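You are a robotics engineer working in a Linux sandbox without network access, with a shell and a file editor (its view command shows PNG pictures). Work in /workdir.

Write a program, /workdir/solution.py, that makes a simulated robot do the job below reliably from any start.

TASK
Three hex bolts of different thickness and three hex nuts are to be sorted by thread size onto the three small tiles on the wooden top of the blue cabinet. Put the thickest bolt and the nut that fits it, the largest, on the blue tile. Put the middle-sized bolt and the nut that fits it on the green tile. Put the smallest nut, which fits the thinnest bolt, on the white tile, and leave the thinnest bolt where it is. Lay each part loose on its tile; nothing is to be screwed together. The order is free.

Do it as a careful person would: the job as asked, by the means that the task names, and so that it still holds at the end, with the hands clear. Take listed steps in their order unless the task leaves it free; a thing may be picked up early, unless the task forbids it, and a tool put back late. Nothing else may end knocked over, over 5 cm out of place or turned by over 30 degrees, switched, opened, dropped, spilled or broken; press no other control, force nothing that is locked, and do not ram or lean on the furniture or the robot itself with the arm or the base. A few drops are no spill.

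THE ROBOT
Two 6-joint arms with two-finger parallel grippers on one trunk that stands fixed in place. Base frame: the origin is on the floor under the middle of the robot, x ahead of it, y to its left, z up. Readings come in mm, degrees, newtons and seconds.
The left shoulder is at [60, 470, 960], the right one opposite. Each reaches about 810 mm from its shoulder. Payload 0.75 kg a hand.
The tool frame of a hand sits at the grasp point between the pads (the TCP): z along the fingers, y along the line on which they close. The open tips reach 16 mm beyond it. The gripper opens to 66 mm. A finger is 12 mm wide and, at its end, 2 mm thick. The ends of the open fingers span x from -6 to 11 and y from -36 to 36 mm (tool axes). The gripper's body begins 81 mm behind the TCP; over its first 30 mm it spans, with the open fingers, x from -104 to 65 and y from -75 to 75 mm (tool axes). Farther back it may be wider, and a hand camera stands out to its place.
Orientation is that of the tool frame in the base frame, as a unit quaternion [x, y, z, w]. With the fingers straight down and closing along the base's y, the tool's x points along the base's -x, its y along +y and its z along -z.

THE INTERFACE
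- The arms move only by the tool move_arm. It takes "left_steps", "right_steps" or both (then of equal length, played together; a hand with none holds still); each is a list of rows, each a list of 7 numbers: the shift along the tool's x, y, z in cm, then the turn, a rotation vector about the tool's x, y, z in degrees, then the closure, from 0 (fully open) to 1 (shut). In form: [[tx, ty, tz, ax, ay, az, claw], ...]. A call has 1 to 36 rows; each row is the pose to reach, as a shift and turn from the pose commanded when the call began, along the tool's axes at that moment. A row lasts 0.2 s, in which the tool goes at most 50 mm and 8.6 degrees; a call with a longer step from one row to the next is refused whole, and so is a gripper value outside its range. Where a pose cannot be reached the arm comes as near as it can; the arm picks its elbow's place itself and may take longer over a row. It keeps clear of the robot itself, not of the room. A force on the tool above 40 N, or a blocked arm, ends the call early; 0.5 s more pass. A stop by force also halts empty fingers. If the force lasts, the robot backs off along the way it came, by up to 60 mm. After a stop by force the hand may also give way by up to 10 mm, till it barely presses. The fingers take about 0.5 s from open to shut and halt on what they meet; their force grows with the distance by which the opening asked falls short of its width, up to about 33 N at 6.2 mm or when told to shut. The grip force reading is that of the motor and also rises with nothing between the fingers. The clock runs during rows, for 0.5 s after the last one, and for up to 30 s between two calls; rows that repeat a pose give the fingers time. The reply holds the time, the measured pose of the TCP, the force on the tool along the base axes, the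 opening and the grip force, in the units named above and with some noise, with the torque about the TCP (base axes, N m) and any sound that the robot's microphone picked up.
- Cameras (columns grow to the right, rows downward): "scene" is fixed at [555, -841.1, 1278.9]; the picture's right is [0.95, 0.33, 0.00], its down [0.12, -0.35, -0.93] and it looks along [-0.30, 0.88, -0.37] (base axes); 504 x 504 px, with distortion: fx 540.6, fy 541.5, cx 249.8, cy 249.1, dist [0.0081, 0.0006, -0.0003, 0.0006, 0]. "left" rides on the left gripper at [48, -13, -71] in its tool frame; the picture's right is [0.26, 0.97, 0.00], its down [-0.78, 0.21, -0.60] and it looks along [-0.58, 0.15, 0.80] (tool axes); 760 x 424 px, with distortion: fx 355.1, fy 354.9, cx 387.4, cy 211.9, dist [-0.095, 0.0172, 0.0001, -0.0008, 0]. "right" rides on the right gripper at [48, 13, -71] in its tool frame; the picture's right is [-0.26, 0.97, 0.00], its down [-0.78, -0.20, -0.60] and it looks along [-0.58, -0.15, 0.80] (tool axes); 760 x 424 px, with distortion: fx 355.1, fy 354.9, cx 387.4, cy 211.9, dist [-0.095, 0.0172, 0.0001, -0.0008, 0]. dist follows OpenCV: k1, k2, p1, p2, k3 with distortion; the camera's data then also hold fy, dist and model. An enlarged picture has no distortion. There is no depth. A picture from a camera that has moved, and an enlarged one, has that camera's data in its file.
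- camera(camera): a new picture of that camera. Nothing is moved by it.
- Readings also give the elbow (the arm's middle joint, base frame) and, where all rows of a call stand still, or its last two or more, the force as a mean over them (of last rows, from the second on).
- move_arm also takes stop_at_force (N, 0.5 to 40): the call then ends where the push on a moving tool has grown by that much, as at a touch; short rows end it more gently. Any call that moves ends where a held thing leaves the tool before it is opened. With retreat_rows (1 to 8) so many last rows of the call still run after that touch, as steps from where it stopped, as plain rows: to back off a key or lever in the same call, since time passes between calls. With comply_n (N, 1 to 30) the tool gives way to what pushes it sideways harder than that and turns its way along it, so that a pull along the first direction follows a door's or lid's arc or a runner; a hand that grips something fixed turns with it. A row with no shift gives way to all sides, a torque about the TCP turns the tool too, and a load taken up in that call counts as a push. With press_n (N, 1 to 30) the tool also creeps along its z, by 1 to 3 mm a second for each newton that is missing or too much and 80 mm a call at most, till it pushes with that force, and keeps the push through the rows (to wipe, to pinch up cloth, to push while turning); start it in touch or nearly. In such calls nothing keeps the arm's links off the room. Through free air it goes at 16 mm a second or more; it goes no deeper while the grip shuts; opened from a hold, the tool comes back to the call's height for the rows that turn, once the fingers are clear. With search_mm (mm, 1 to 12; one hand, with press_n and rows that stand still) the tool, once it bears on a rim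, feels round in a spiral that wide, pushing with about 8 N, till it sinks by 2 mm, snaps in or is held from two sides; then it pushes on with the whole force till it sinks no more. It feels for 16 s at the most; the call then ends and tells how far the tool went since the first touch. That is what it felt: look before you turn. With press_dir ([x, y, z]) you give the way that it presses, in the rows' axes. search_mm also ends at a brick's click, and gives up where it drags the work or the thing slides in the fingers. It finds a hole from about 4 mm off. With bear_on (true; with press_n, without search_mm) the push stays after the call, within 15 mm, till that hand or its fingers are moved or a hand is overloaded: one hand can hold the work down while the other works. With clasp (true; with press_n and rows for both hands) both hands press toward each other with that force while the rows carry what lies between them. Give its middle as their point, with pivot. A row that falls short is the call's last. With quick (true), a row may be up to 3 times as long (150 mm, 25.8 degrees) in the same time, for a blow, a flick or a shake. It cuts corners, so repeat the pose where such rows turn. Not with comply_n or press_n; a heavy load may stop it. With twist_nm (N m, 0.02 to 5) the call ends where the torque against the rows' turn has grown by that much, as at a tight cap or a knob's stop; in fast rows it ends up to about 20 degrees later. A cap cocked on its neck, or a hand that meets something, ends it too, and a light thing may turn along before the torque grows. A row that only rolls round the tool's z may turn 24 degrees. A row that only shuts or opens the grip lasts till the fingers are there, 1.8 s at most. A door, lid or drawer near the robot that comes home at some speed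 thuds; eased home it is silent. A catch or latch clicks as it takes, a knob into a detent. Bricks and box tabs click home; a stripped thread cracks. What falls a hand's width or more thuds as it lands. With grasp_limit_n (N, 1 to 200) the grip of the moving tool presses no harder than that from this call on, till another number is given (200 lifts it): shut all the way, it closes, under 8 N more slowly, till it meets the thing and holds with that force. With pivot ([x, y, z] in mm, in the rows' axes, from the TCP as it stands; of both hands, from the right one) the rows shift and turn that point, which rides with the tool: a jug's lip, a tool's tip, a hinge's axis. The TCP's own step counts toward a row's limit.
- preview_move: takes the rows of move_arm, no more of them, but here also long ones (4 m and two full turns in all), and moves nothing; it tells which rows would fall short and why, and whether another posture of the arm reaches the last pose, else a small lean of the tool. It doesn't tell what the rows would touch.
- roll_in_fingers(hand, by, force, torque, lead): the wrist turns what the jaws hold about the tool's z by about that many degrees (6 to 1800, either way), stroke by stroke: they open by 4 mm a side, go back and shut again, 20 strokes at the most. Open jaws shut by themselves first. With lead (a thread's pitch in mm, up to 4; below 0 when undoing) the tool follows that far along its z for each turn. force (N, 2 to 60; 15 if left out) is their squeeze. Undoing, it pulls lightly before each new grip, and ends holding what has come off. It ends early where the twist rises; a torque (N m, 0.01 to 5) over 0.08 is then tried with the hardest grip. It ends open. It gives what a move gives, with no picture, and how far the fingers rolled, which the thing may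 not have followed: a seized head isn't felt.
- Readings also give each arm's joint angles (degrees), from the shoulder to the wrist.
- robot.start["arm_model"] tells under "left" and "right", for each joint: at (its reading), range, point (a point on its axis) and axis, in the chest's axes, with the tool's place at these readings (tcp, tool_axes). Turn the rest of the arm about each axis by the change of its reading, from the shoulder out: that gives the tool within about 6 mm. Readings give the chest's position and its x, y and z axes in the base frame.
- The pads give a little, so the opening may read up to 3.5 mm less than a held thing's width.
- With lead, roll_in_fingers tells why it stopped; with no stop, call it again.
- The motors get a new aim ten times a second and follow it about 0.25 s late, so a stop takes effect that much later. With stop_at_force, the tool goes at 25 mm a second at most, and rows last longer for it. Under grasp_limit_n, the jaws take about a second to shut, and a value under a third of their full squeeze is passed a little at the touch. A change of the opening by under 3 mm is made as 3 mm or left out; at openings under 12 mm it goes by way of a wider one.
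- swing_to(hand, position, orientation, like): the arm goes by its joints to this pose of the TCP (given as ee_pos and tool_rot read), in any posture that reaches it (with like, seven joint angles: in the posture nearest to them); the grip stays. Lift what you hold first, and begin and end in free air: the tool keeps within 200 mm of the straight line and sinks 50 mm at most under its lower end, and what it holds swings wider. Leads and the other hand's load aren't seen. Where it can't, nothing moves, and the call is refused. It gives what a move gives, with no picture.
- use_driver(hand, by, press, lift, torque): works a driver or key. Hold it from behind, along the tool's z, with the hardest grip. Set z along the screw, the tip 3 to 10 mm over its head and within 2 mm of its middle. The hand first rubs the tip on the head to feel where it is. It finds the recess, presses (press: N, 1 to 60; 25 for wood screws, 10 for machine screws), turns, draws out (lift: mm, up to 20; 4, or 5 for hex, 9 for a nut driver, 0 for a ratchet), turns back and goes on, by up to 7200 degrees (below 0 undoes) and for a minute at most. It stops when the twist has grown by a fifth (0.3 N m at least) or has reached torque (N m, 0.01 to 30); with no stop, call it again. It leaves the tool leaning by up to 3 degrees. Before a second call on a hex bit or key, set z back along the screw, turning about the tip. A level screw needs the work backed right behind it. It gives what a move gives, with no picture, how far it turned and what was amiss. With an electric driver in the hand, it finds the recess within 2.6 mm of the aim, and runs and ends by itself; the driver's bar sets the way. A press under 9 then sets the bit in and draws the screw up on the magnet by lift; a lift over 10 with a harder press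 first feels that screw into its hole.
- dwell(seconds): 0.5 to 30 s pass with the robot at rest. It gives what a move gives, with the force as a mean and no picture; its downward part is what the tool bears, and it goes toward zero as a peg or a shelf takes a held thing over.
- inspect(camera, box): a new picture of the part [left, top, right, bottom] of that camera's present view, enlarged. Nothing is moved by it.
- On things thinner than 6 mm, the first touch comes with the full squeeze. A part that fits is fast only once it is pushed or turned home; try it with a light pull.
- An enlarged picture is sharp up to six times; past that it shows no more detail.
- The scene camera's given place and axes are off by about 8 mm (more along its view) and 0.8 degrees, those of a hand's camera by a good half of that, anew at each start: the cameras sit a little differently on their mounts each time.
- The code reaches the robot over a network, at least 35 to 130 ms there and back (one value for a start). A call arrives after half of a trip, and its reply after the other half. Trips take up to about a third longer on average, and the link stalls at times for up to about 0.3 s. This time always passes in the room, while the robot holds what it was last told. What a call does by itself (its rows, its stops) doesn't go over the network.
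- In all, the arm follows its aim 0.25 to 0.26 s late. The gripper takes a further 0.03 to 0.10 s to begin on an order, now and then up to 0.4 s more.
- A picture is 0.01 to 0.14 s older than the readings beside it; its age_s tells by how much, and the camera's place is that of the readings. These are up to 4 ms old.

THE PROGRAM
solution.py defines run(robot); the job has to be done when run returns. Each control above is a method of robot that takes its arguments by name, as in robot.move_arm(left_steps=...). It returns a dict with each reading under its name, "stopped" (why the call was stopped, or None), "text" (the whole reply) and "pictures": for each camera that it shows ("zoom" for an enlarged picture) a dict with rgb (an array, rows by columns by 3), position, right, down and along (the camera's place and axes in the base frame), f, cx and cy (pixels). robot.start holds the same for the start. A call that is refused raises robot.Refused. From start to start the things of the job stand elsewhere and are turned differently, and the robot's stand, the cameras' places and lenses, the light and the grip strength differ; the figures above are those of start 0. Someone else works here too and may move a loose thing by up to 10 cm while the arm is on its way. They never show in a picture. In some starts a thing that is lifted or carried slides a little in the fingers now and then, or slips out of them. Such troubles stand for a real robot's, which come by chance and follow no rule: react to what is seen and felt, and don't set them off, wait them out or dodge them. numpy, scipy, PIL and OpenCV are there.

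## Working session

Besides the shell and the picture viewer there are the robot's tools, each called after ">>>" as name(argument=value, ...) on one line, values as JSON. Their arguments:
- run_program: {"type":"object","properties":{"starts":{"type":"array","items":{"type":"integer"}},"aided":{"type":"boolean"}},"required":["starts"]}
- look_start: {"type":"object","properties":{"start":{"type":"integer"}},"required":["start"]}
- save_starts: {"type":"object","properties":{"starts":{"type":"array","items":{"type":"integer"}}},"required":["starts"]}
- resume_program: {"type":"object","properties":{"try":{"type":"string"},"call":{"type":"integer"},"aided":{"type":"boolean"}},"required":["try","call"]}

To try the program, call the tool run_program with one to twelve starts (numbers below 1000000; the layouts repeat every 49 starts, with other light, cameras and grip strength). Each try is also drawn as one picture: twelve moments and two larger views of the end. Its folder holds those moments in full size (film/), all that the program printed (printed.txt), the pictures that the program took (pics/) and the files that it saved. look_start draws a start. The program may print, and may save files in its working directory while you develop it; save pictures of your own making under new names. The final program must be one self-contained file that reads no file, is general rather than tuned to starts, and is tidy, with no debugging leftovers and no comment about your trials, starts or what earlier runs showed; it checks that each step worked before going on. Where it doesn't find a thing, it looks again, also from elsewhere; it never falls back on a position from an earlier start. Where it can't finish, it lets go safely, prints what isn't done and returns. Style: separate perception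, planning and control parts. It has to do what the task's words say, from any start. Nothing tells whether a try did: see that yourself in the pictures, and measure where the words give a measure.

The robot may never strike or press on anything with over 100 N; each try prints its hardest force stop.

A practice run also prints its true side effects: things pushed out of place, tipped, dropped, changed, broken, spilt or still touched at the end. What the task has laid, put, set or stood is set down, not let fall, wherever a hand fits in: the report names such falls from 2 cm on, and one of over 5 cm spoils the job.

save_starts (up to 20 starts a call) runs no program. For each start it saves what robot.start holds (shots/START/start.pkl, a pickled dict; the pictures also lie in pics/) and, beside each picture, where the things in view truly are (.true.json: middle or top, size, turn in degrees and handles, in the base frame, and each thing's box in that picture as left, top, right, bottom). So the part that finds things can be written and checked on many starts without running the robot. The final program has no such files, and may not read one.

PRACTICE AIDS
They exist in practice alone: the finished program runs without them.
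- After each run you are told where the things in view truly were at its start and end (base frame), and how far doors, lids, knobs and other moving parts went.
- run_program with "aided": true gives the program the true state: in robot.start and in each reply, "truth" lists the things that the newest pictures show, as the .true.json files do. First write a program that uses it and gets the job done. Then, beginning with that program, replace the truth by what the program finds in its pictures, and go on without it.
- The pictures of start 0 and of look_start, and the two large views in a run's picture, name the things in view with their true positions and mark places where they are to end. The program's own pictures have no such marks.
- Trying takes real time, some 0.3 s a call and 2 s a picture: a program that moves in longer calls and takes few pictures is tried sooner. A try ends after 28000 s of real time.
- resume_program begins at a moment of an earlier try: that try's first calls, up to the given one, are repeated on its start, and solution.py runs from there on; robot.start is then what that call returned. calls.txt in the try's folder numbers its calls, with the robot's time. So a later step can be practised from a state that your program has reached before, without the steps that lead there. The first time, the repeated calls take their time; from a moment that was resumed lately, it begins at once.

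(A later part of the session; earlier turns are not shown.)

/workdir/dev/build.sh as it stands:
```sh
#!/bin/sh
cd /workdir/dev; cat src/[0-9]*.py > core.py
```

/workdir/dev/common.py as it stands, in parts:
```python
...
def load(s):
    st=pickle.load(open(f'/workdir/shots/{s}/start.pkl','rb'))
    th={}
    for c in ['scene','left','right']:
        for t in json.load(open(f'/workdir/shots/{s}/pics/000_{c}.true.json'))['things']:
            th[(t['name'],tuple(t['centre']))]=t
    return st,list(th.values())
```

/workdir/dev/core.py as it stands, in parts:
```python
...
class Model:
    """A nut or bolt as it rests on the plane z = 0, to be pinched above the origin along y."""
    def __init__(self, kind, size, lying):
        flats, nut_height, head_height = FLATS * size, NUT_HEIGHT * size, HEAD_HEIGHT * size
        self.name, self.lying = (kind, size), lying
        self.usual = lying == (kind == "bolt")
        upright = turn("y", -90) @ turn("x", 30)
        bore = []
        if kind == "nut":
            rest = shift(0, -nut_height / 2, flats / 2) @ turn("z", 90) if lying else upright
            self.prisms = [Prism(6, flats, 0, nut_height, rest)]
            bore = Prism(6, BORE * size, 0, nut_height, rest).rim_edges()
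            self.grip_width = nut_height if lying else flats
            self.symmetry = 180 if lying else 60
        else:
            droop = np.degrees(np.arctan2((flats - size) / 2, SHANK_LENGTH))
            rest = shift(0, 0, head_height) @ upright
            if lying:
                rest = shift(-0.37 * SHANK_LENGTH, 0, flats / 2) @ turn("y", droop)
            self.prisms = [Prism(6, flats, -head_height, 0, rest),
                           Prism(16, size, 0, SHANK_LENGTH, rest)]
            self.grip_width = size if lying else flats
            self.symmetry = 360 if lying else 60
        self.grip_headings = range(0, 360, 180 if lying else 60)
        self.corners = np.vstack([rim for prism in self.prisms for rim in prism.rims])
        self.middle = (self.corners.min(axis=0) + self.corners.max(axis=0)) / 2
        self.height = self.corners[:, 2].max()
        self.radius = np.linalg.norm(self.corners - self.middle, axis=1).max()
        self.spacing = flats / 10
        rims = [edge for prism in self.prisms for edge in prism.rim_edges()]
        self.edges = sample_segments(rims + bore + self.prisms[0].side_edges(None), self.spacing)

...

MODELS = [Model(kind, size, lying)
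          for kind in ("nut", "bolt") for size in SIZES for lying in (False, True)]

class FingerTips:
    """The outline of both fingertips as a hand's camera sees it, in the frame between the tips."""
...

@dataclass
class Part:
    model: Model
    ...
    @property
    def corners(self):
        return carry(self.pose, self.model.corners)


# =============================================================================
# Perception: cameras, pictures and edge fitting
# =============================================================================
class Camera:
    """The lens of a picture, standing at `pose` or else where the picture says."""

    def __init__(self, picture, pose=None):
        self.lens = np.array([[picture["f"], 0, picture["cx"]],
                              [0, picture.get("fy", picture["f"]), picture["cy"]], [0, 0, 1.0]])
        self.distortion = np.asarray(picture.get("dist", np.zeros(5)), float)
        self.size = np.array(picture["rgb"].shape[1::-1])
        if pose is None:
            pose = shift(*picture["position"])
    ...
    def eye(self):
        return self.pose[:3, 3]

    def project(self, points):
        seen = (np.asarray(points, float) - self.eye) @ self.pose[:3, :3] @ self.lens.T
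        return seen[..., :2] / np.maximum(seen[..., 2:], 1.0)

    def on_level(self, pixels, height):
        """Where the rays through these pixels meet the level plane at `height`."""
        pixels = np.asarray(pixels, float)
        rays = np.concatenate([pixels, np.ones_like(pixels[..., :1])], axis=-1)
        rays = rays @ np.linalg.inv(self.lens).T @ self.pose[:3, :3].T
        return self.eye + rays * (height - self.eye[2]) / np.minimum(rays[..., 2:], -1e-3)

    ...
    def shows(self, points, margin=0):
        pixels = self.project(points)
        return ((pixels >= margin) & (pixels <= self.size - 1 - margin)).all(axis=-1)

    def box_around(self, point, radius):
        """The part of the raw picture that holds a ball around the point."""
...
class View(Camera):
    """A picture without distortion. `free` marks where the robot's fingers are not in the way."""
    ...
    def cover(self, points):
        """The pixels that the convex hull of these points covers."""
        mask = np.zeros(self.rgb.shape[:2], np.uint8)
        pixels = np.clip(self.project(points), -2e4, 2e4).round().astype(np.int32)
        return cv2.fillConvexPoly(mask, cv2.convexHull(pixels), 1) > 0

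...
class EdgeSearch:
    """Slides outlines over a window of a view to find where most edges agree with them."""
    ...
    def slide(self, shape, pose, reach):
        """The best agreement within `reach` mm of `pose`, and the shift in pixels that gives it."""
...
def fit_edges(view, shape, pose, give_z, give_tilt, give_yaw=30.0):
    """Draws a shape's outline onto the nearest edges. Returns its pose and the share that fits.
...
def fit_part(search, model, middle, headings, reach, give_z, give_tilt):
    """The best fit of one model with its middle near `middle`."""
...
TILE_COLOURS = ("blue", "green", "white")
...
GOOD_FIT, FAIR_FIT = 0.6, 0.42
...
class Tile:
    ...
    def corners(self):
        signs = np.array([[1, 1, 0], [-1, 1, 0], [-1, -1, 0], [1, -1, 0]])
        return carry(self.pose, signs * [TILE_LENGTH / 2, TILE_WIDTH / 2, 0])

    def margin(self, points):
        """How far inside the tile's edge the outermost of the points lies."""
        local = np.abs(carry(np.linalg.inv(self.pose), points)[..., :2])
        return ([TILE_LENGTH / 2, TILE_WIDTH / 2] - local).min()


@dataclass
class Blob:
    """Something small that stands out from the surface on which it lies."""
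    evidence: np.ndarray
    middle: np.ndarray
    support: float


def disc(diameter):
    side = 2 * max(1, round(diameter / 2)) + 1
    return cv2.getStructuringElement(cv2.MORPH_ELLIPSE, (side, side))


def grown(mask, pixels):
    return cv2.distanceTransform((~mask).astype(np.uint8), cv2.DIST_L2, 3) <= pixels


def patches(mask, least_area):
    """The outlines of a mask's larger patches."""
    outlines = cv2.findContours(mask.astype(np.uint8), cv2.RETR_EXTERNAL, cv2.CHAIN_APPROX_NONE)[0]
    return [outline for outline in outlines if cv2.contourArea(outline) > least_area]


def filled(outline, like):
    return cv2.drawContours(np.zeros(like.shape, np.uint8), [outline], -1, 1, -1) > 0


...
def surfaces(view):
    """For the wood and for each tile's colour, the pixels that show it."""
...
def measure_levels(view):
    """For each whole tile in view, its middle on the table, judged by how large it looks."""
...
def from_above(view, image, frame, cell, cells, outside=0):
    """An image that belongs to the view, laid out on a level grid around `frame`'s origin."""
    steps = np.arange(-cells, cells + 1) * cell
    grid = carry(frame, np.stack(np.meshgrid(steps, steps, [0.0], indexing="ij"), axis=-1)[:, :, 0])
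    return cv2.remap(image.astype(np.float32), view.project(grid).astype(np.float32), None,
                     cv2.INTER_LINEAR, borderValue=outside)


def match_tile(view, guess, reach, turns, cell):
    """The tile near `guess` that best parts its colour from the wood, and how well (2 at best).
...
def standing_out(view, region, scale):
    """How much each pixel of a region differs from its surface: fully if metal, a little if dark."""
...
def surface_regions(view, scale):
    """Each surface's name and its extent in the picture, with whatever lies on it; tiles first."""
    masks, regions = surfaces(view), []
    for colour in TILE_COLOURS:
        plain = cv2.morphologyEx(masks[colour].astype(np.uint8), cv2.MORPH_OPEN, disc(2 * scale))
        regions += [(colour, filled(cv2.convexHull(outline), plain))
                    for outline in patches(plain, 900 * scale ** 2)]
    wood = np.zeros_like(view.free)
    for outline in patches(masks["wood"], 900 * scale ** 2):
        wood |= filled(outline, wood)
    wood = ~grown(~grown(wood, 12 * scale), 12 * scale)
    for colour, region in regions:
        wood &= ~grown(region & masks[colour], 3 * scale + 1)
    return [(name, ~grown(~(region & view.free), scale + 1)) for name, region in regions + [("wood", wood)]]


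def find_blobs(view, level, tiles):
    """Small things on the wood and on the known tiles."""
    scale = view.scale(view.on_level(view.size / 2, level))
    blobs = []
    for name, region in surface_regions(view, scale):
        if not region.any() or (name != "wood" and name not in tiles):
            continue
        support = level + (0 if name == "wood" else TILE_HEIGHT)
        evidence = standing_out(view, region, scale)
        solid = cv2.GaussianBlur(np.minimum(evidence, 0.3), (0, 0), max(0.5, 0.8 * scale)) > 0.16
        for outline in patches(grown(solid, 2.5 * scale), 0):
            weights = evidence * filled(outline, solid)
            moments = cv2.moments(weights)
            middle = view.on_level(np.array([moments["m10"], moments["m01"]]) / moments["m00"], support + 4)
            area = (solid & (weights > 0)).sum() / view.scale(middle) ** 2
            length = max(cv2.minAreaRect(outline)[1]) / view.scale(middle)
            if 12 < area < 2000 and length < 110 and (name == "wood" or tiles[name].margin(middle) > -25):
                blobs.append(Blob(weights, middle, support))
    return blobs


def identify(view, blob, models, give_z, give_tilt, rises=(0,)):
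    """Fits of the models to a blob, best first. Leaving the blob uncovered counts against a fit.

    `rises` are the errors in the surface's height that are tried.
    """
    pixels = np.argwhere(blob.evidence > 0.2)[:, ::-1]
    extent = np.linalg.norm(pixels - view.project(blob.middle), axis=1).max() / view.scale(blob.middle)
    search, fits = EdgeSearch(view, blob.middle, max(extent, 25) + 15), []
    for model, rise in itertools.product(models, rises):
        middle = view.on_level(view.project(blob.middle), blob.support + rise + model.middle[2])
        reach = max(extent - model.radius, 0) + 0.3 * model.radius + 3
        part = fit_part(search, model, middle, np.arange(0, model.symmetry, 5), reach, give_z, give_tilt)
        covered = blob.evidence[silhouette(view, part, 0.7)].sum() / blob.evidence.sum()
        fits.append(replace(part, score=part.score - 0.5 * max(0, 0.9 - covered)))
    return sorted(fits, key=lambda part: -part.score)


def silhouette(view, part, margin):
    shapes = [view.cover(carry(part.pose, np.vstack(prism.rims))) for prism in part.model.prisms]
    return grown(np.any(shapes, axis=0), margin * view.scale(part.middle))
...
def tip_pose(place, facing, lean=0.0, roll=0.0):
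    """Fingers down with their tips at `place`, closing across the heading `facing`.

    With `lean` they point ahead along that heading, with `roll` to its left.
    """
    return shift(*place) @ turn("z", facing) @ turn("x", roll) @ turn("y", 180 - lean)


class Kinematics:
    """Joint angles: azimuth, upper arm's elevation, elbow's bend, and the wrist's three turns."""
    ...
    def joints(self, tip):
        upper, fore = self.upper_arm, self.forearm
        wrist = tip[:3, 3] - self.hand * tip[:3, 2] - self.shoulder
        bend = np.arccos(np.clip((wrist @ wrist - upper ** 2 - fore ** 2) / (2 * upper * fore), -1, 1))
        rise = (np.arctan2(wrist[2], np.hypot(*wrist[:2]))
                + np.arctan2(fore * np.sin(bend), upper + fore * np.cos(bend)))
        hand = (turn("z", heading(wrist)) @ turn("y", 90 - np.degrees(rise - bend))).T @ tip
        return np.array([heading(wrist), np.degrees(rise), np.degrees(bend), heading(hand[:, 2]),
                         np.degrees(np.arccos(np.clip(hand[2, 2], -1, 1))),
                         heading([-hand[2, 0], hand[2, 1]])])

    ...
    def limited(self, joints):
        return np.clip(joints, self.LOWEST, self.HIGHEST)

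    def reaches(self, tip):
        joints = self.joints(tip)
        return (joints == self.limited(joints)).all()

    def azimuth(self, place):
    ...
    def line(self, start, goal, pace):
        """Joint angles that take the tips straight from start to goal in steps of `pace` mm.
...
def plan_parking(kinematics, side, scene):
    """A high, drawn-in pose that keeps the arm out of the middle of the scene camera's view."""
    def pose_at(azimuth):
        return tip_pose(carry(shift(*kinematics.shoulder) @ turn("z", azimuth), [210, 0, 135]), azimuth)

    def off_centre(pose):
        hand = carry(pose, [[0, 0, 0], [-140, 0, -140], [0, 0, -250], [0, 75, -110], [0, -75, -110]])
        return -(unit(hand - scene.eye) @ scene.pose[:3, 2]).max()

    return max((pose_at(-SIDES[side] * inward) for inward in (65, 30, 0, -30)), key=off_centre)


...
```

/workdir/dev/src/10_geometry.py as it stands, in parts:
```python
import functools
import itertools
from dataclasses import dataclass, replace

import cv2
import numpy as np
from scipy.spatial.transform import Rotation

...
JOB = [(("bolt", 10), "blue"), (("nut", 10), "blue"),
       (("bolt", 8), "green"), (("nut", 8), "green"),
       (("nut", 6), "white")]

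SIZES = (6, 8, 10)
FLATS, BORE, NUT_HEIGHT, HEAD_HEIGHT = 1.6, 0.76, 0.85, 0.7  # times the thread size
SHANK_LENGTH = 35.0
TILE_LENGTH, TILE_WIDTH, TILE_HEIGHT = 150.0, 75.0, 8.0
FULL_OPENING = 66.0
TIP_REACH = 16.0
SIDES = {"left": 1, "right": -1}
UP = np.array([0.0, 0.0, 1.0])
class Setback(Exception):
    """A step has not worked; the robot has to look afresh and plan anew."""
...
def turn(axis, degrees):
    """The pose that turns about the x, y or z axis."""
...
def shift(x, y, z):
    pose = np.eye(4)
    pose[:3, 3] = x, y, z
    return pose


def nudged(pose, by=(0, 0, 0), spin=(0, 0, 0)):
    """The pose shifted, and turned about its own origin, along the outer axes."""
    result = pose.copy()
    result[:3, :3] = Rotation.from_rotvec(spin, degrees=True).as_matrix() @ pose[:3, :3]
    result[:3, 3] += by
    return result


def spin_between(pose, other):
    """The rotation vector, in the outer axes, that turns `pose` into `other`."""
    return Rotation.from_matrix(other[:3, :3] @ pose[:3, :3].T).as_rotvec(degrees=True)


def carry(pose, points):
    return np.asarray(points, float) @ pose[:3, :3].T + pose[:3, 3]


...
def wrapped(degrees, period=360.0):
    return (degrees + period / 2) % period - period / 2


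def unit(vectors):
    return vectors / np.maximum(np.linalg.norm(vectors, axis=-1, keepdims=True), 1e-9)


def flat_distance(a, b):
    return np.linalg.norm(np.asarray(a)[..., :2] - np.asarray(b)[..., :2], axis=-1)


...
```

View /workdir/dev/v/m.png

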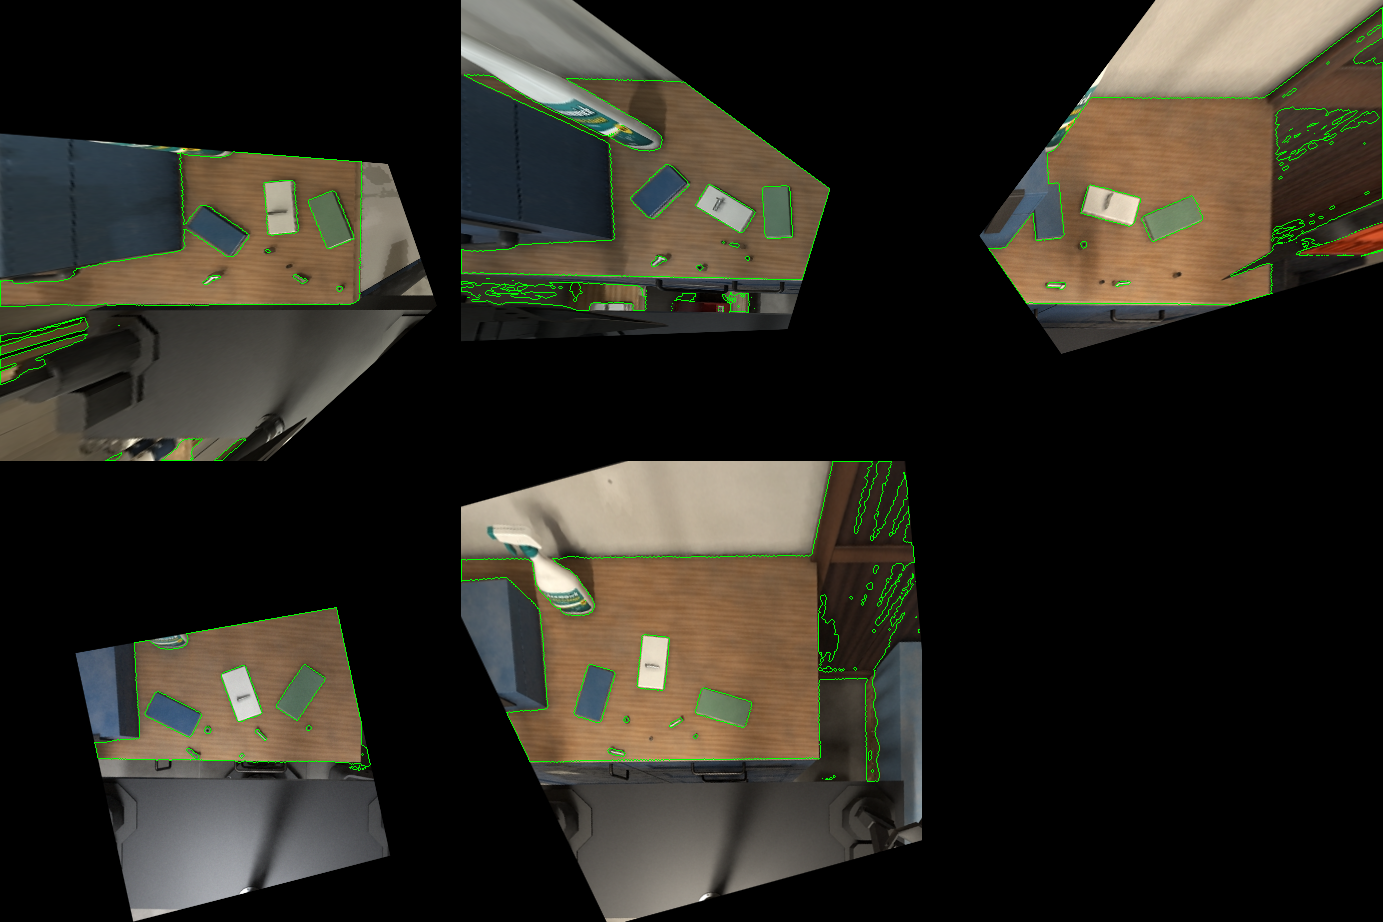

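```bash
cd /workdir/dev; python3 - <<'EOF'
import re
def sub(f,a,b,n=1):
    s=open(f).read(); assert s.count(a)>=1,(f,a); open(f,'w').write(s.replace(a,b) if n==0 else s.replace(a,b,n))
f='src/10_geometry.py'
sub(f,'''import functools
import itertools
from dataclasses''','''import functools
import itertools
from collections import Counter
from contextlib import suppress
from dataclasses''')
sub(f,'from scipy.spatial.transform','from scipy.optimize import linear_sum_assignment\nfrom scipy.spatial import cKDTree\nfrom scipy.spatial.transform')
sub(f,'SIZES = (6, 8, 10)\n','NAMES = [(kind, size) for kind in ("nut", "bolt") for size in (6, 8, 10)]\n')
f='src/20_models.py'
sub(f,'''        self.corners = np.vstack([rim for prism in self.prisms for rim in prism.rims])
        self.middle = (self.corners.min(axis=0) + self.corners.max(axis=0)) / 2
        self.height = self.corners[:, 2].max()
        self.radius = np.linalg.norm(self.corners - self.middle, axis=1).max()
''','''        self.points = np.vstack([ring for prism in self.prisms
                                 for ring in np.linspace(*prism.rims, 7 if prism.round else 2)])
        self.middle = (self.points.min(axis=0) + self.points.max(axis=0)) / 2
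        self.height = self.points[:, 2].max()
        self.radius = np.linalg.norm(self.points - self.middle, axis=1).max()
''')
sub(f,'''MODELS = [Model(kind, size, lying)
          for kind in ("nut", "bolt") for size in SIZES for lying in (False, True)]''','''MODELS = [Model(*name, lying) for name in NAMES for lying in (False, True)]''')
sub(f,'''    def corners(self):
        return carry(self.pose, self.model.corners)
''','''    def points(self):
        return carry(self.pose, self.model.points)

    @property
    def heading(self):
        return heading(self.pose[:, 0])

''')
sub(f,"self.name, self.lying = (kind, size), lying","self.name, self.kind, self.lying = (kind, size), kind, lying")
f='src/40_finding.py'
s=open(f).read()
i=s.index('def find_blobs'); s=s[:i]+'''def find_blobs(view, level, tiles):
    """Small things on the wood and on the known tiles; those well inside a surface come first."""
    scale = view.scale(view.on_level(view.size / 2, level))
    found = []
    for name, region in surface_regions(view, scale):
        if not region.any() or (name != "wood" and name not in tiles):
            continue
        evidence = standing_out(view, region, scale)
        solid = cv2.GaussianBlur(np.minimum(evidence, 0.3), (0, 0), max(0.5, 0.8 * scale)) > 0.16
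        inside = np.minimum(distance_from(~region) / scale, 12)
        for outline in patches(grown(solid, 2.5 * scale), 0):
            blob = Blob(view, evidence * filled(outline, solid), level + TILE_HEIGHT * (name != "wood"))
            length = max(cv2.minAreaRect(outline)[1]) / view.scale(blob.middle)
            if 12 < blob.area < 2500 and length < 120 and (name == "wood" or tiles[name].margin(blob.middle) > -25):
                found.append((np.average(inside, weights=blob.evidence) * min(blob.area, 100), blob))
    return [blob for _, blob in sorted(found, key=lambda entry: -entry[0])]


def identify(view, blob, give_tilt):
    """Fits of all models to a blob. An unusual rest and leaving the blob uncovered count against a fit."""
    pixels = np.argwhere(blob.evidence > 0.2)[:, ::-1]
    extent = np.linalg.norm(pixels - view.project(blob.middle), axis=1).max() / view.scale(blob.middle)
    search, fits = EdgeSearch(view, blob.middle, max(extent, 35) + 15), []
    for model in MODELS:
        middle = view.on_level(view.project(blob.middle), blob.support + model.middle[2])
        reach = abs(extent - model.radius) + 0.2 * model.radius + 3
        part = fit_part(search, model, middle, np.arange(0, model.symmetry, 5), reach, 6.0, give_tilt)
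        covered = blob.evidence[silhouette(view, part, 0.7)].sum() / blob.evidence.sum()
        fits.append(replace(part, score=part.score - 0.5 * max(0, 0.9 - covered) - 0.12 * (not model.usual)))
    return fits


def silhouette(view, part, margin):
    shapes = [view.cover(carry(part.pose, np.vstack(prism.rims))) for prism in part.model.prisms]
    return grown(np.any(shapes, axis=0), margin * view.scale(part.middle))


def seated(view, part, level, tiles):
    """The part moved along the line of sight till it rests on a tile, or else on the wood."""
    def at(height):
        middle = view.on_level(view.project(part.middle), height + part.model.middle[2])
        return replace(part, pose=shift(*middle) @ turn("z", part.heading) @ shift(*-part.model.middle))

    raised = at(level + TILE_HEIGHT)
    return raised if any(tile.margin(raised.middle) > 0 for tile in tiles.values()) else at(level)


def sight_part(view, expected, models, reach, rise):
    """The best fit of the models within `reach` mm beside and `rise` mm above or below the expected part."""
    search = EdgeSearch(view, expected.middle, reach + 1.5 * expected.model.radius + 5)
    headings = expected.heading + np.arange(-28, 29, 4)
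    layers = int(rise / (0.06 * np.linalg.norm(expected.middle - view.eye)) + 0.5)
    fits = []
    for model, layer in itertools.product(models, range(-layers, layers + 1)):
        height = expected.place[2] + model.middle[2] + layer * rise / max(layers, 1)
        part = fit_part(search, model, view.on_level(view.project(expected.middle), height),
                        headings, reach, min(rise, 8.0), 3.0)
        surprise = (part.place[2] - expected.place[2]) / (rise + 5)
        fits.append(replace(part, score=part.score - 0.06 * surprise ** 2))
    return max(fits, key=lambda part: part.score)


def sight_tile(view, expected):
    """The tile as a close view shows it near its expected place, or None."""
    tile, _ = match_tile(view, expected, 36.0, range(-10, 11, 2), 1.5)
    masks, cell, cells = surfaces(view), 2.0, 50
    glaze, wood = (from_above(view, masks[name], tile.pose, cell, cells) for name in (tile.colour, "wood"))
    steps = np.abs(np.arange(-cells, cells + 1) * cell)
    beyond = np.maximum(steps[:, None] - TILE_LENGTH / 2, steps - TILE_WIDTH / 2)
    inside, around = beyond < -5, (beyond > 8) & (beyond < 20)
    agreeing, disagreeing = glaze[inside].sum(), wood[inside].sum() + glaze[around].sum()
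    return tile if agreeing > max(0.12 * inside.sum(), 4 * disagreeing) else None


def sight_fingers(view, tip, opening):
    """The pose in which a hand's camera sees its own fingertips, and how well they fit."""
    shape, search, trials = FingerTips(opening), EdgeSearch(view, tip[:3, 3], 70), []
    for depth in np.arange(-18, 19, 1.5):
        pose = nudged(tip, depth * unit(tip[:3, 3] - view.eye))
        agreement, moved = search.slide(shape, pose, 16)
        trials.append((agreement, nudged(pose, view.pose[:3, :2] @ moved / view.scale(pose[:3, 3]))))
    return fit_edges(view, shape, max(trials, key=lambda trial: trial[0])[1], 30.0, 0.6, 0.6)


'''
i=s.index('@dataclass\nclass Blob'); j=s.index('def disc')
s=s[:i]+'''class Blob:
    """Something small that stands out from the surface at the height `support`."""

    def __init__(self, view, evidence, support):
        self.evidence, self.support = evidence, support
        moments = cv2.moments(evidence)
        self.middle = view.on_level(np.array([moments["m10"], moments["m01"]]) / max(moments["m00"], 1e-6),
                                    support + 4)
        self.area = (evidence > 0.2).sum() / view.scale(self.middle) ** 2


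'''+s[j:]
s=s.replace('''def grown(mask, pixels):
    return cv2.distanceTransform((~mask).astype(np.uint8), cv2.DIST_L2, 3) <= pixels
''','''def distance_from(mask):
    return np.minimum(cv2.distanceTransform((~mask).astype(np.uint8), cv2.DIST_L2, 3), 1e4)


def grown(mask, pixels):
    return distance_from(mask) <= pixels


def without_gaps(mask, pixels):
    return ~grown(~grown(mask, pixels), pixels)
''').replace("wood = ~grown(~grown(wood, 12 * scale), 12 * scale)","wood = without_gaps(wood, 12 * scale)")
open(f,'w').write(s)

f='src/50_kinematics.py'
sub(f,'''        bend = np.arccos(np.clip((wrist @ wrist - upper ** 2 - fore ** 2) / (2 * upper * fore), -1, 1))
''','''        stretch = (wrist @ wrist - upper ** 2 - fore ** 2) / (2 * upper * fore)
        bend = max(np.arccos(np.clip(stretch, -1, 1)), np.radians(self.LOWEST[2]))
''')
sub(f,'''    def reaches(self, tip):
        joints = self.joints(tip)
        return (joints == self.limited(joints)).all()
''','''    def spare(self, joints):
        """How many degrees are left to the nearest limit."""
        return np.minimum(joints - self.LOWEST, self.HIGHEST - joints).min()
''')
EOF
cat > src/45_survey.py <<'EOF'
# =============================================================================
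# Perception: the robot's eyes and the chart of the cabinet's top
# =============================================================================

class Eye:
    """The fixed camera. It gives its whole view, or an enlarged one around a point."""

    TILT_ERROR = 0.7

    def __init__(self, robot, name):
        self.robot, self.name = robot, name
        self.first_picture = robot.start["pictures"][name]

    def camera(self):
        return Camera(self.first_picture)

    def picture(self, point, radius):
        if point is None:
            return self.robot.camera(camera=self.name)["pictures"][self.name]
        box = self.camera().box_around(point, radius)
        return self.robot.inspect(camera=self.name, box=box)["pictures"]["zoom"]

    def look(self, point=None, radius=None):
        return View(self.picture(point, radius))


class HandEye(Eye):
    """A hand's camera. It finds out how it sits on its mount by looking at the open fingertips."""

    TILT_ERROR = 3.0

    def __init__(self, robot, arm):
        super().__init__(robot, arm.side)
        self.arm = arm
        self.stated_mount = np.linalg.inv(arm.tip) @ Camera(self.first_picture).pose
        self.mount, self.mount_fit = self.stated_mount, FAIR_FIT

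    def camera(self):
        return Camera(self.first_picture, self.arm.tip @ self.mount)

    def look(self, point=None, radius=None):
        arm, picture = self.arm, self.picture(point, radius)
        arm.tip = nudged(Camera(picture).pose @ np.linalg.inv(self.stated_mount), arm.origin)
        if point is None and arm.opening > FULL_OPENING - 2:
            self.calibrate(View(picture, arm.tip @ self.stated_mount))
        return View(picture, arm.tip @ self.mount,
                    [carry(arm.tip, hull) for hull in FingerTips(arm.opening).hulls])

    def calibrate(self, view):
        tip, fit = sight_fingers(view, self.arm.tip, self.arm.opening)
        if fit > self.mount_fit:
            self.mount, self.mount_fit = np.linalg.inv(tip) @ view.pose, fit


class Room:
    """How far places are from things that may be tall: whatever is neither wood nor tile."""

    CELL, CELLS = 5.0, 150

    def __init__(self, view, centre, tiles):
        def laid_out(mask):
            return from_above(view, mask, shift(*centre), self.CELL, self.CELLS) > 0.5

        self.centre = centre
        flat = np.any([surfaces(view)["wood"]] + [grown(view.cover(tile.corners), 3) for tile in tiles], axis=0)
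        labels = cv2.connectedComponents(laid_out(flat).astype(np.uint8))[1]
        top = without_gaps(labels == 1 + np.bincount(labels.ravel(), minlength=2)[1:].argmax(), 4)
        past_front_edge = np.cumsum(top.sum(axis=1) > 30)[:, None] > 8
        areas = {"standing": np.logical_or.accumulate(top) & laid_out(view.free) & ~top,
                 "unknown": past_front_edge & ~top, "edge": ~top}
        self.distances = {name: (distance_from(area) - distance_from(~area)) * self.CELL
                          for name, area in areas.items()}

    def distance(self, area, points):
        """From what is "standing" on the top, from what is "unknown" beside it, or from any "edge"."""
        cells = ((points - self.centre)[..., :2] / self.CELL).round().astype(int) + self.CELLS
        return self.distances[area][tuple(np.clip(cells, 0, 2 * self.CELLS).T)]


@dataclass
class Hint:
    """What handling has taught about a place: a weight for or against a part of this name."""
    name: tuple
    place: np.ndarray
    weight: float


class Chart:
    """What lies where on the cabinet's top, gathered from one or more views.

    `centre` is a point on the wood among the tiles; it is measured if it is not known yet.
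    """

    def __init__(self, centre, hints):
        self.centre, self.hints = centre, hints
        self.tiles, self.parts, self.room = {}, {}, None
        self.things = []  # for each thing seen, its fits with the best one first
        self.specks = []  # places of things that fit no model

    @property
    def level(self):
        return self.centre[2]

    def missing(self):
        return [name for name in (*TILE_COLOURS, *NAMES) if name not in {**self.tiles, **self.parts}]

    def lies_on(self, name, colour):
        return (name in self.parts and colour in self.tiles
                and self.tiles[colour].margin(self.parts[name].points) > 0)

    def clutter(self, apart_from):
        """Points on all loose things but one."""
        others = [fits[0].points for fits in self.things if not any(fit is apart_from for fit in fits)]
        specks = [speck for speck in self.specks if flat_distance(apart_from.points, speck).min() > 12]
        return np.vstack([self.centre - 1000 * UP] + others + specks)

    def take_in(self, eye):
        view = eye.look()
        if self.centre is None:
            self.centre = self.measure_centre(eye, view)
        if self.centre is None:
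            return
        drift = self.drift(view)
        view.pose = nudged(view.pose, -drift)
        self.add_tiles(view)
        self.room = self.room or Room(view, self.centre, self.tiles.values())
        close_ups = []
        for blob in find_blobs(view, self.level, self.tiles):
            if len(self.parts) == len(NAMES) and min(part.score for part in self.parts.values()) > GOOD_FIT:
                break
            examined = any(seen.shows(blob.middle, 30 * seen.scale(blob.middle)) for seen in close_ups)
            if not examined and flat_distance(blob.middle, self.centre) < 650:
                close_up = eye.look(blob.middle + drift, 60)
                close_up.pose = nudged(close_up.pose, -drift)
                self.add_things(close_up, blob.middle)
                self.name_things()
                close_ups.append(close_up)

    @staticmethod
    def measure_centre(eye, view):
        rough = measure_levels(view)
        fine = [place for middle in rough for place in measure_levels(eye.look(middle, 115))] or rough
        return np.r_[np.mean(fine, axis=0)[:2], np.median(fine, axis=0)[2]] if fine else None

    def drift(self, view):
        """How far the charted tiles appear displaced in a further view."""
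        best, drift = 0.8, np.zeros(3)
        for tile in self.tiles.values():
            seen, score = match_tile(view, tile, 45.0, (-4, 0, 4), 3.0)
            if score > best:
                best, drift = score, seen.place - tile.place
        return drift

    def add_tiles(self, view):
        for colour in set(TILE_COLOURS) - set(self.tiles):
            guess = Tile(colour, shift(*self.centre + TILE_HEIGHT * UP))
            tile, score = match_tile(view, guess, 480.0, range(-90, 90, 5), 3.0)
            if score > 1.12:
                self.tiles[colour] = match_tile(view, tile, 8.0, range(-4, 5), 1.0)[0]

    def add_things(self, view, target):
        """Identifies what a close-up shows in its middle or at the target."""
        blobs = sorted(find_blobs(view, self.level, self.tiles), key=lambda blob: -blob.evidence.sum())
        while blobs:
            taken = np.any([~view.free] + [silhouette(view, fits[0], 1.5) for fits in self.things], axis=0)
            whole = blobs.pop(0)
            blob = Blob(view, whole.evidence * ~taken, whole.support)
            central = view.shows(blob.middle, 22 * view.scale(blob.middle))
            if blob.area < 15 or not (central or flat_distance(blob.middle, target) < 30):
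                continue
            give_tilt = Eye.TILT_ERROR if view.free.all() else HandEye.TILT_ERROR
            fits = [seated(view, part, self.level, self.tiles) for part in identify(view, blob, give_tilt)
                    if part.score > 0 and taken[silhouette(view, part, 0)].mean() < 0.5]
            fits.sort(key=lambda part: -part.score)
            if fits and fits[0].score > FAIR_FIT:
                self.things.append(fits)
                blobs.append(blob)
            elif blob.area > 0.8 * whole.area:
                self.specks.append(blob.middle)

    def name_things(self):
        """Shares the six names out among the things so that they fit best overall."""
        merits, fits = np.zeros((len(self.things), len(NAMES))), {}
        for row, thing in enumerate(self.things):
            for part in thing:
                at = row, NAMES.index(part.model.name)
                merit = part.score + sum(hint.weight for hint in self.hints if hint.name == part.model.name
                                         and flat_distance(hint.place, part.place) < 15)
                if merit > max(merits[at], FAIR_FIT):
                    merits[at], fits[at] = merit, part
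        pairs = zip(*linear_sum_assignment(merits ** 2, maximize=True))
        self.parts = {fits[at].model.name: fits[at] for at in pairs if at in fits}


EOF
cat > src/60_planning.py <<'EOF'
# =============================================================================
# Planning: grasps, places and ways
# =============================================================================

CARRY_HEIGHT = 38.0  # of the tips over the wood: clear of a bolt on a tile, and no more
HIGH_CARRY_HEIGHT = 85.0
TRAVEL_HEIGHT = 135.0  # of the empty tips over the shoulders

# Outermost points of the gripper's rail, motor, camera and wrist, in the frame between the tips.
GRIPPER_BODY = np.array([[x, side * y, z] for side in (-1, 1) for x, y, z in (
    (25, 50, -55), (-25, 50, -55), (35, 78, -100), (-35, 78, -100), (68, 35, -90),
    (-104, 35, -115), (-140, 35, -150), (40, 40, -220), (-40, 40, -220))], float)


@dataclass
class Stance:
    """How a hand stands with its tips on a surface, around a part at `place`."""
    place: np.ndarray
    facing: float
    lean: float
    roll: float
    opening: float
    cost: float = 0.0

    def tip(self, height=0.0):
        tilts = np.abs(np.sin(np.radians([self.lean, self.roll])))
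        lowest_corner = tilts @ [FingerTips.HALF_WIDTH, self.opening / 2 + FingerTips.THICKNESS]
        offset = carry(turn("z", self.facing), [0.1 * self.lean, 0, lowest_corner + height])
        return tip_pose(self.place + offset, self.facing, self.lean, self.roll)

    def backed_off(self, back, away):
        """The tips drawn back along the fingers, and toward the camera's side."""
        return self.tip() @ shift(back, 0, -away)

    def finger_points(self):
        return carry(self.tip(), [[x * (5 + 0.3 * up), side * (self.opening / 2 + out), -up]
                                  for x in (-1, 0, 1) for side in (-1, 1)
                                  for up, out in ((1, -4), (1, 2), (8, 5), (16, 8), (26, 12))])


@dataclass
class Transfer:
    side: str
    part: Part
    pick: Stance
    drop: Stance
    tile: Tile  # None where the part is only passed on by way of the wood
    cost: float


def shortfall(value, wanted):
    return np.maximum(0, wanted - value)


class Planner:
    """Weighs the ways in which one arm can move one part."""

    def __init__(self, side, kinematics, chart, part):
        self.side, self.kinematics, self.chart, self.part = side, kinematics, chart, part
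        self.clutter = cKDTree(chart.clutter(apart_from=part))

    def intrusion(self, tip, area):
        """How much nearer than is safe the gripper's body comes; its high points count less."""
        body = carry(tip, GRIPPER_BODY)
        weights = np.clip((300 - body[:, 2] + self.chart.level) / 150, 0.2, 1)
        return (weights * shortfall(self.chart.room.distance(area, body), 25)).max()

    def cost(self, stance):
        tip = stance.tip()
        postures = [self.kinematics.joints(pose) for pose in (tip, shift(0, 0, CARRY_HEIGHT) @ tip)]
        spare = min(self.kinematics.spare(joints) for joints in postures)
        if spare < 8:
            return np.inf
        fingers = stance.finger_points()
        gap = self.clutter.query(fingers)[0].min()
        low = fingers[fingers[:, 2] < self.chart.level + TILE_HEIGHT]
        if len(low):
            gap = min([gap] + [-tile.margins(low).max() for tile in self.chart.tiles.values()])
        return ((shortfall(postures[1][2], 55) / 12) ** 2 + (shortfall(spare, 20) / 10) ** 2
                + (postures[0][5] / 90) ** 2 + (shortfall(gap, 18) / 8) ** 2 + 2 * shortfall(gap, 3)
                + 0.2 * self.intrusion(tip, "standing") + 0.015 * self.intrusion(tip, "unknown"))

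    def feasible(self, stances):
        costed = [replace(stance, cost=stance.cost + self.cost(stance)) for stance in stances]
        return [stance for stance in costed if stance.cost < np.inf]

    def picks(self, failed):
        """Grasps of the part. One like a grasp that has failed is worth less."""
        part, stances = self.part, []
        for angle, lean, roll, play in itertools.product(
                part.model.grip_headings, range(-30, 41, 10), (0, -10, 10, -20, 20), (20, 10)):
            facing = part.heading + angle
            repeats = sum(flat_distance(old.place, part.place) < 15 and abs(wrapped(old.facing - facing)) < 25
                          for old in failed)
            cost = (lean / (12 + min(part.model.height, 10))) ** 2 + (roll / 8) ** 2 + (20 - play) / 8 + repeats
            stances.append(Stance(part.place, facing, lean, roll, part.model.grip_width + play, cost))
        return self.feasible(stances)

    def drops(self, places, margin):
        """For each lean, the best way to set the part down. `margin` tells how safely points lie."""
        model, options = self.part.model, []
        half_length, half_width = np.abs(model.points[:, :2]).max(axis=0)
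        footprint = [[x * half_length, y * half_width, 4] for x in (-1, -0.5, 0, 0.5, 1) for y in (-1, 1)]
        for place, swing in itertools.product(places, range(-90, 91, 15)):
            facing = self.kinematics.azimuth(place) + swing
            points = carry(shift(*place) @ turn("z", facing), footprint)
            inside, gap = margin(points), self.clutter.query(points)[0].min()
            if inside > 8 and gap > 6:
                options.append((place, facing, (shortfall(inside, 26) / 9) ** 2 + (shortfall(gap, 32) / 11) ** 2))
        by_lean = [self.feasible(Stance(place, facing, lean, 0, model.grip_width + 14, cost)
                                 for place, facing, cost in options) for lean in range(-10, 51, 10)]
        return [min(stances, key=lambda stance: stance.cost) for stances in by_lean if stances]

    def transfers(self, tile, failed):
        """Ways to take the part to the tile."""
        grid = itertools.product(range(-55, 56, 11), (-9, 0, 9), [0])
        return self.paired(self.picks(failed), carry(tile.pose, list(grid)), tile.margin, tile)

    def relays(self, failed):
        """Ways to take the part to the bare wood midway between the arms, where both reach it."""
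        def margin(points):
            return min([self.chart.room.distance("edge", points).min()]
                       + [-tile.margins(points).max() for tile in self.chart.tiles.values()]) - 15

        grid = np.array(list(itertools.product(range(250, 480, 25), range(-75, 76, 25), [self.chart.level])))
        return self.paired(self.picks(failed), grid[flat_distance(grid, self.part.place) > 30], margin, None)

    def paired(self, picks, places, margin, tile):
        """A part comes down tilted by the change of lean, which a long one bears less well."""
        tolerance = 11 if self.part.model.kind == "bolt" else 17
        return [Transfer(self.side, self.part, pick, drop, tile,
                         pick.cost + drop.cost + (drop.lean / 35) ** 2 + ((drop.lean - pick.lean) / tolerance) ** 2)
                for drop in (self.drops(places, margin) if picks else []) for pick in picks]

    def carry_height(self, transfer):
        """Low, so that a part that slips falls little, unless the gripper has to clear something."""
        way = self.kinematics.line(transfer.pick.tip(CARRY_HEIGHT), transfer.drop.tip(CARRY_HEIGHT), 10)
        intrusions = [self.intrusion(self.kinematics.tip(joints), "standing") for joints in way]
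        clear = max(intrusions) <= max(intrusions[0], intrusions[-1]) + 10
        return CARRY_HEIGHT if clear else HIGH_CARRY_HEIGHT


def plan_transfer(planners, tile, failed):
    """The best way to the tile or, if there is no good one, to a place from which there may be."""
    options = [transfer for planner in planners for transfer in planner.transfers(tile, failed)]
    if not options:
        options = [transfer for planner in planners for transfer in planner.relays(failed)]
    if not options:
        raise Setback("no arm reaches it")
    return min(options, key=lambda transfer: transfer.cost)


def overhead(kinematics, tip):
    """The pose raised to the height at which an empty hand travels."""
    return nudged(tip, (kinematics.shoulder[2] + TRAVEL_HEIGHT - tip[2, 3]) * UP)


def travelling(kinematics, azimuth, radius, lean=0.0):
    place = carry(shift(*kinematics.shoulder) @ turn("z", azimuth), [radius, 0, TRAVEL_HEIGHT])
    return tip_pose(place, azimuth, lean)


def plan_parking(kinematics, side, scene):
    """A high, drawn-in pose that keeps the arm out of the middle of the scene camera's view."""
    def off_centre(pose):
        hand = carry(pose, np.vstack([GRIPPER_BODY, np.zeros(3)]))
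        return -(unit(hand - scene.eye) @ scene.pose[:3, 2]).max()

    return max((travelling(kinematics, -SIDES[side] * inward, 210) for inward in (65, 30, 0, -30)), key=off_centre)


def plan_lookouts(chart, wanted):
    """Places to look at with a hand's camera: where wanted parts were put, then all over the top."""
    likely = [hint.place[:2] for hint in reversed(chart.hints) if hint.name in wanted and hint.weight > 0]
    return likely + [(x, side * y) for side in (1, -1) for y in (70, 270) for x in (290, 410, 530)]


def plan_vantage(kinematics, chart, place):
    """A pose, clear of tall things, from which the hand's camera sees a place."""
    azimuth = heading(place - kinematics.shoulder[:2])
    for radius in np.arange(np.clip(flat_distance(place, kinematics.shoulder) - 90, 211, 500), 210, -30):
        tip = travelling(kinematics, azimuth, radius, lean=shortfall(-radius, -400) / 5)
        if chart.room.distance("standing", tip[:3, 3]) > 70 if chart.room else tip[0, 3] < 330:
            return tip
    return travelling(kinematics, azimuth, 210)


EOF
python3 - <<'EOF'
def sub(f,a,b):
    s=open(f).read(); assert s.count(a)==1,(f,a); open(f,'w').write(s.replace(a,b))
f='/workdir/dev/src/40_finding.py'
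sub(f,'''    def margin(self, points):
        """How far inside the tile's edge the outermost of the points lies."""
        local = np.abs(carry(np.linalg.inv(self.pose), points)[..., :2])
        return ([TILE_LENGTH / 2, TILE_WIDTH / 2] - local).min()
''','''    def margins(self, points):
        """How far inside the tile's edge each point lies."""
        local = np.abs((points - self.place) @ self.pose[:3, :2])
        return ([TILE_LENGTH / 2, TILE_WIDTH / 2] - local).min(axis=-1)

    def margin(self, points):
        return self.margins(points).min()
''')
EOF
cat > src/70_control.py <<'EOF'
# =============================================================================
# Control: the arms
# =============================================================================

class Arm:
    """Moves one arm's fingertips to poses on the chart, allowing for the lag of its soft joints."""

    ROWS_PER_CALL = 36
    ROW_SHIFT, ROW_TURN = 45.0, 8.0
    TOUCH_STEP, TOUCH_FORCE = 2.0, 4.5

    def __init__(self, robot, side):
        self.robot, self.side = robot, side
        self.kinematics = Kinematics(robot.start, side)
        self.origin = np.zeros(3)  # what has to be added to a reading to get a place on the chart
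        self.closure = 0.0
        # How many degrees each joint stays behind its aim when it turns back, and forth.
        self.lag = np.array([[-0.12, 0.22, -0.9, -0.1, -0.15, -0.15], [0.13, 2.15, 0.0, 0.1, 0.2, 0.2]])
        self.read(robot.start)
        self.aim, self.aim_is_known = self.tip, False

    def read(self, reply):
        tcp = shift(*self.origin + reply[f"{self.side}_ee_pos"])
        tcp[:3, :3] = Rotation.from_quat(reply[f"{self.side}_tool_rot"]).as_matrix()
        self.tip = tcp @ shift(0, 0, TIP_REACH)
        self.opening = reply[f"{self.side}_width"]
        self.force = np.array(reply.get(f"{self.side}_mean force", reply[f"{self.side}_ft_force"]))

    def relocate(self, origin):
        """Corrects where the arm is believed to stand on the chart; nothing moves."""
        by, self.origin = origin - self.origin, origin
        self.kinematics.shoulder = self.kinematics.shoulder + by
        self.tip, self.aim = nudged(self.tip, by), nudged(self.aim, by)

    def lag_band(self, joints):
        """The lags at this posture: the shoulder lifts the harder, the farther the arm is out."""
        reach = flat_distance(self.kinematics.tip(joints)[:3, 3], self.kinematics.shoulder)
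        band = self.lag.copy()
        band[1, 1] += 0.0048 * (reach - 450)
        return band

    def move(self, *goals, pace=30.0, opening=None, free_air=True):
        """Takes the tips straight from goal to goal. Moves in free air also refine the lags."""
        kinematics = self.kinematics
        if opening is not None:
            self.closure = 1 - opening / FULL_OPENING
        path = [kinematics.joints(self.tip)]
        for start, goal in zip((self.tip,) + goals, goals):
            path += kinematics.line(start, goal, pace)
        lag, aims = kinematics.joints(self.aim) - path[0], []
        for before, joints in zip(path, path[1:]):
            band = self.lag_band(joints)
            lag = np.clip(np.clip(lag, *band) + 12 * (joints - before), *band)
            aims.append(kinematics.tip(joints + lag))
        self.play(aims + aims[-1:] * 2)
        if free_air and self.aim_is_known:
            surprise = np.clip(path[-1] - kinematics.joints(self.tip), -0.6, 0.6)
            self.lag += 0.5 * surprise * (lag == band)
            self.lag[1] = np.maximum(self.lag[1], self.lag[0] + 0.05)

    def touch_down(self, goal, above, below):
        """Lowers the tips in small steps from over `goal` till they bear, and eases the push off."""
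        pushes = []
        for height in np.arange(above, -below, -self.TOUCH_STEP):
            self.move(nudged(goal, height * UP), pace=8.0, free_air=False)
            pushes.append(self.force[2])
            held_up = self.tip[2, 3] - goal[2, 3] - height
            if pushes[-1] - min(pushes[-3:]) > self.TOUCH_FORCE or held_up > 7:
                self.move(self.tip, free_air=False)
                return
        raise Setback("there is no surface where one was seen")

    def grip(self, opening):
        self.closure = 1 - min(opening / FULL_OPENING, 1)
        self.play([self.aim] * 4)

    def play(self, aims):
        """Sends tip poses as rows of move_arm. A call that ends early is a setback."""
        rows = [self.aim]
        for aim in aims:
            by, spin, last = aim[:3, 3] - rows[-1][:3, 3], spin_between(rows[-1], aim), rows[-1]
            count = int(max(np.linalg.norm(by) / self.ROW_SHIFT, np.linalg.norm(spin) / self.ROW_TURN)) + 1
            rows += [nudged(last, by * k / count, spin * k / count) for k in range(1, count + 1)]
        for first in range(1, len(rows), self.ROWS_PER_CALL):
            batch = rows[first:first + self.ROWS_PER_CALL]
            try:
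                reply = self.robot.move_arm(**{f"{self.side}_steps": [self.row(aim) for aim in batch]})
            except self.robot.Refused as refusal:
                raise Setback(f"the {self.side} arm refused a move: {refusal}") from refusal
            self.read(reply)
            if reply["stopped"]:
                self.aim, self.aim_is_known = self.tip, False
                raise Setback(f"the {self.side} arm stopped: {reply['stopped']}")
            self.aim = batch[-1]

    def row(self, aim):
        step = shift(0, 0, TIP_REACH) @ np.linalg.inv(self.aim) @ aim @ shift(0, 0, -TIP_REACH)
        return [*(step[:3, 3] / 10).tolist(), *spin_between(np.eye(4), step).tolist(), float(self.closure)]

    def fix_aim(self):
        """In free air: gives the arm an absolute aim, since rows only count from the last one."""
        tcp = nudged(self.aim, -self.origin) @ shift(0, 0, -TIP_REACH)
        with suppress(self.robot.Refused):
            reply = self.robot.swing_to(hand=self.side, position=tcp[:3, 3].tolist(),
                                        orientation=Rotation.from_matrix(tcp[:3, :3]).as_quat().tolist())
            self.read(reply)
            self.aim_is_known = not reply["stopped"]


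EOF
cat > src/80_hand.py <<'EOF'
# =============================================================================
# Control: picking up and setting down
# =============================================================================

class NotThere(Setback):
    """What lies at a charted place is not the part that was expected."""


class Hand:
    """An arm with its camera."""

    PAD_GIVE = 3.5

    def __init__(self, robot, side, scene):
        self.arm = Arm(robot, side)
        self.eye = HandEye(robot, self.arm)
        self.scene = scene
        self.suspected_origin = self.arm.origin
        self.source = None  # the stance in which the part in the fingers was picked up

    def pick_up(self, part, stance):
        arm = self.arm
        vantage = stance.backed_off(40, 95)
        arm.move(overhead(arm.kinematics, vantage), vantage, opening=FULL_OPENING)
        self.eye.look()
        part, stance = self.home_in(part, stance, [part.model], reach=50, rise=28)
        arm.move(stance.backed_off(10, 40), pace=20, opening=stance.opening + 12)
        rivals = [model for model in MODELS if (model.kind, model.lying) == (part.model.kind, part.model.lying)]
        part, stance = self.home_in(part, stance, rivals, reach=14, rise=10)
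        arm.move(stance.tip(16), pace=12, opening=stance.opening)
        part, stance = self.home_in(part, stance, [part.model], reach=8, rise=4)
        stance = self.straddle(part, stance)
        arm.grip(0)
        self.check_hold(part)
        self.source = stance

    def home_in(self, part, stance, models, reach, rise):
        """Looks at the part, and corrects the arm's place on the chart and the stance's facing by it."""
        arm = self.arm
        seen = sight_part(self.eye.look(part.middle, reach + part.model.radius + 8), part, models, reach, rise)
        if seen.score < FAIR_FIT or seen.model is not part.model:
            raise NotThere("the hand's camera does not see it there")
        origin = arm.origin + part.place - seen.place
        if flat_distance(origin, arm.origin) > 28 and flat_distance(origin, self.suspected_origin) > 15:
            self.suspected_origin = origin
            raise Setback("it seems to have been moved")
        arm.relocate(origin)
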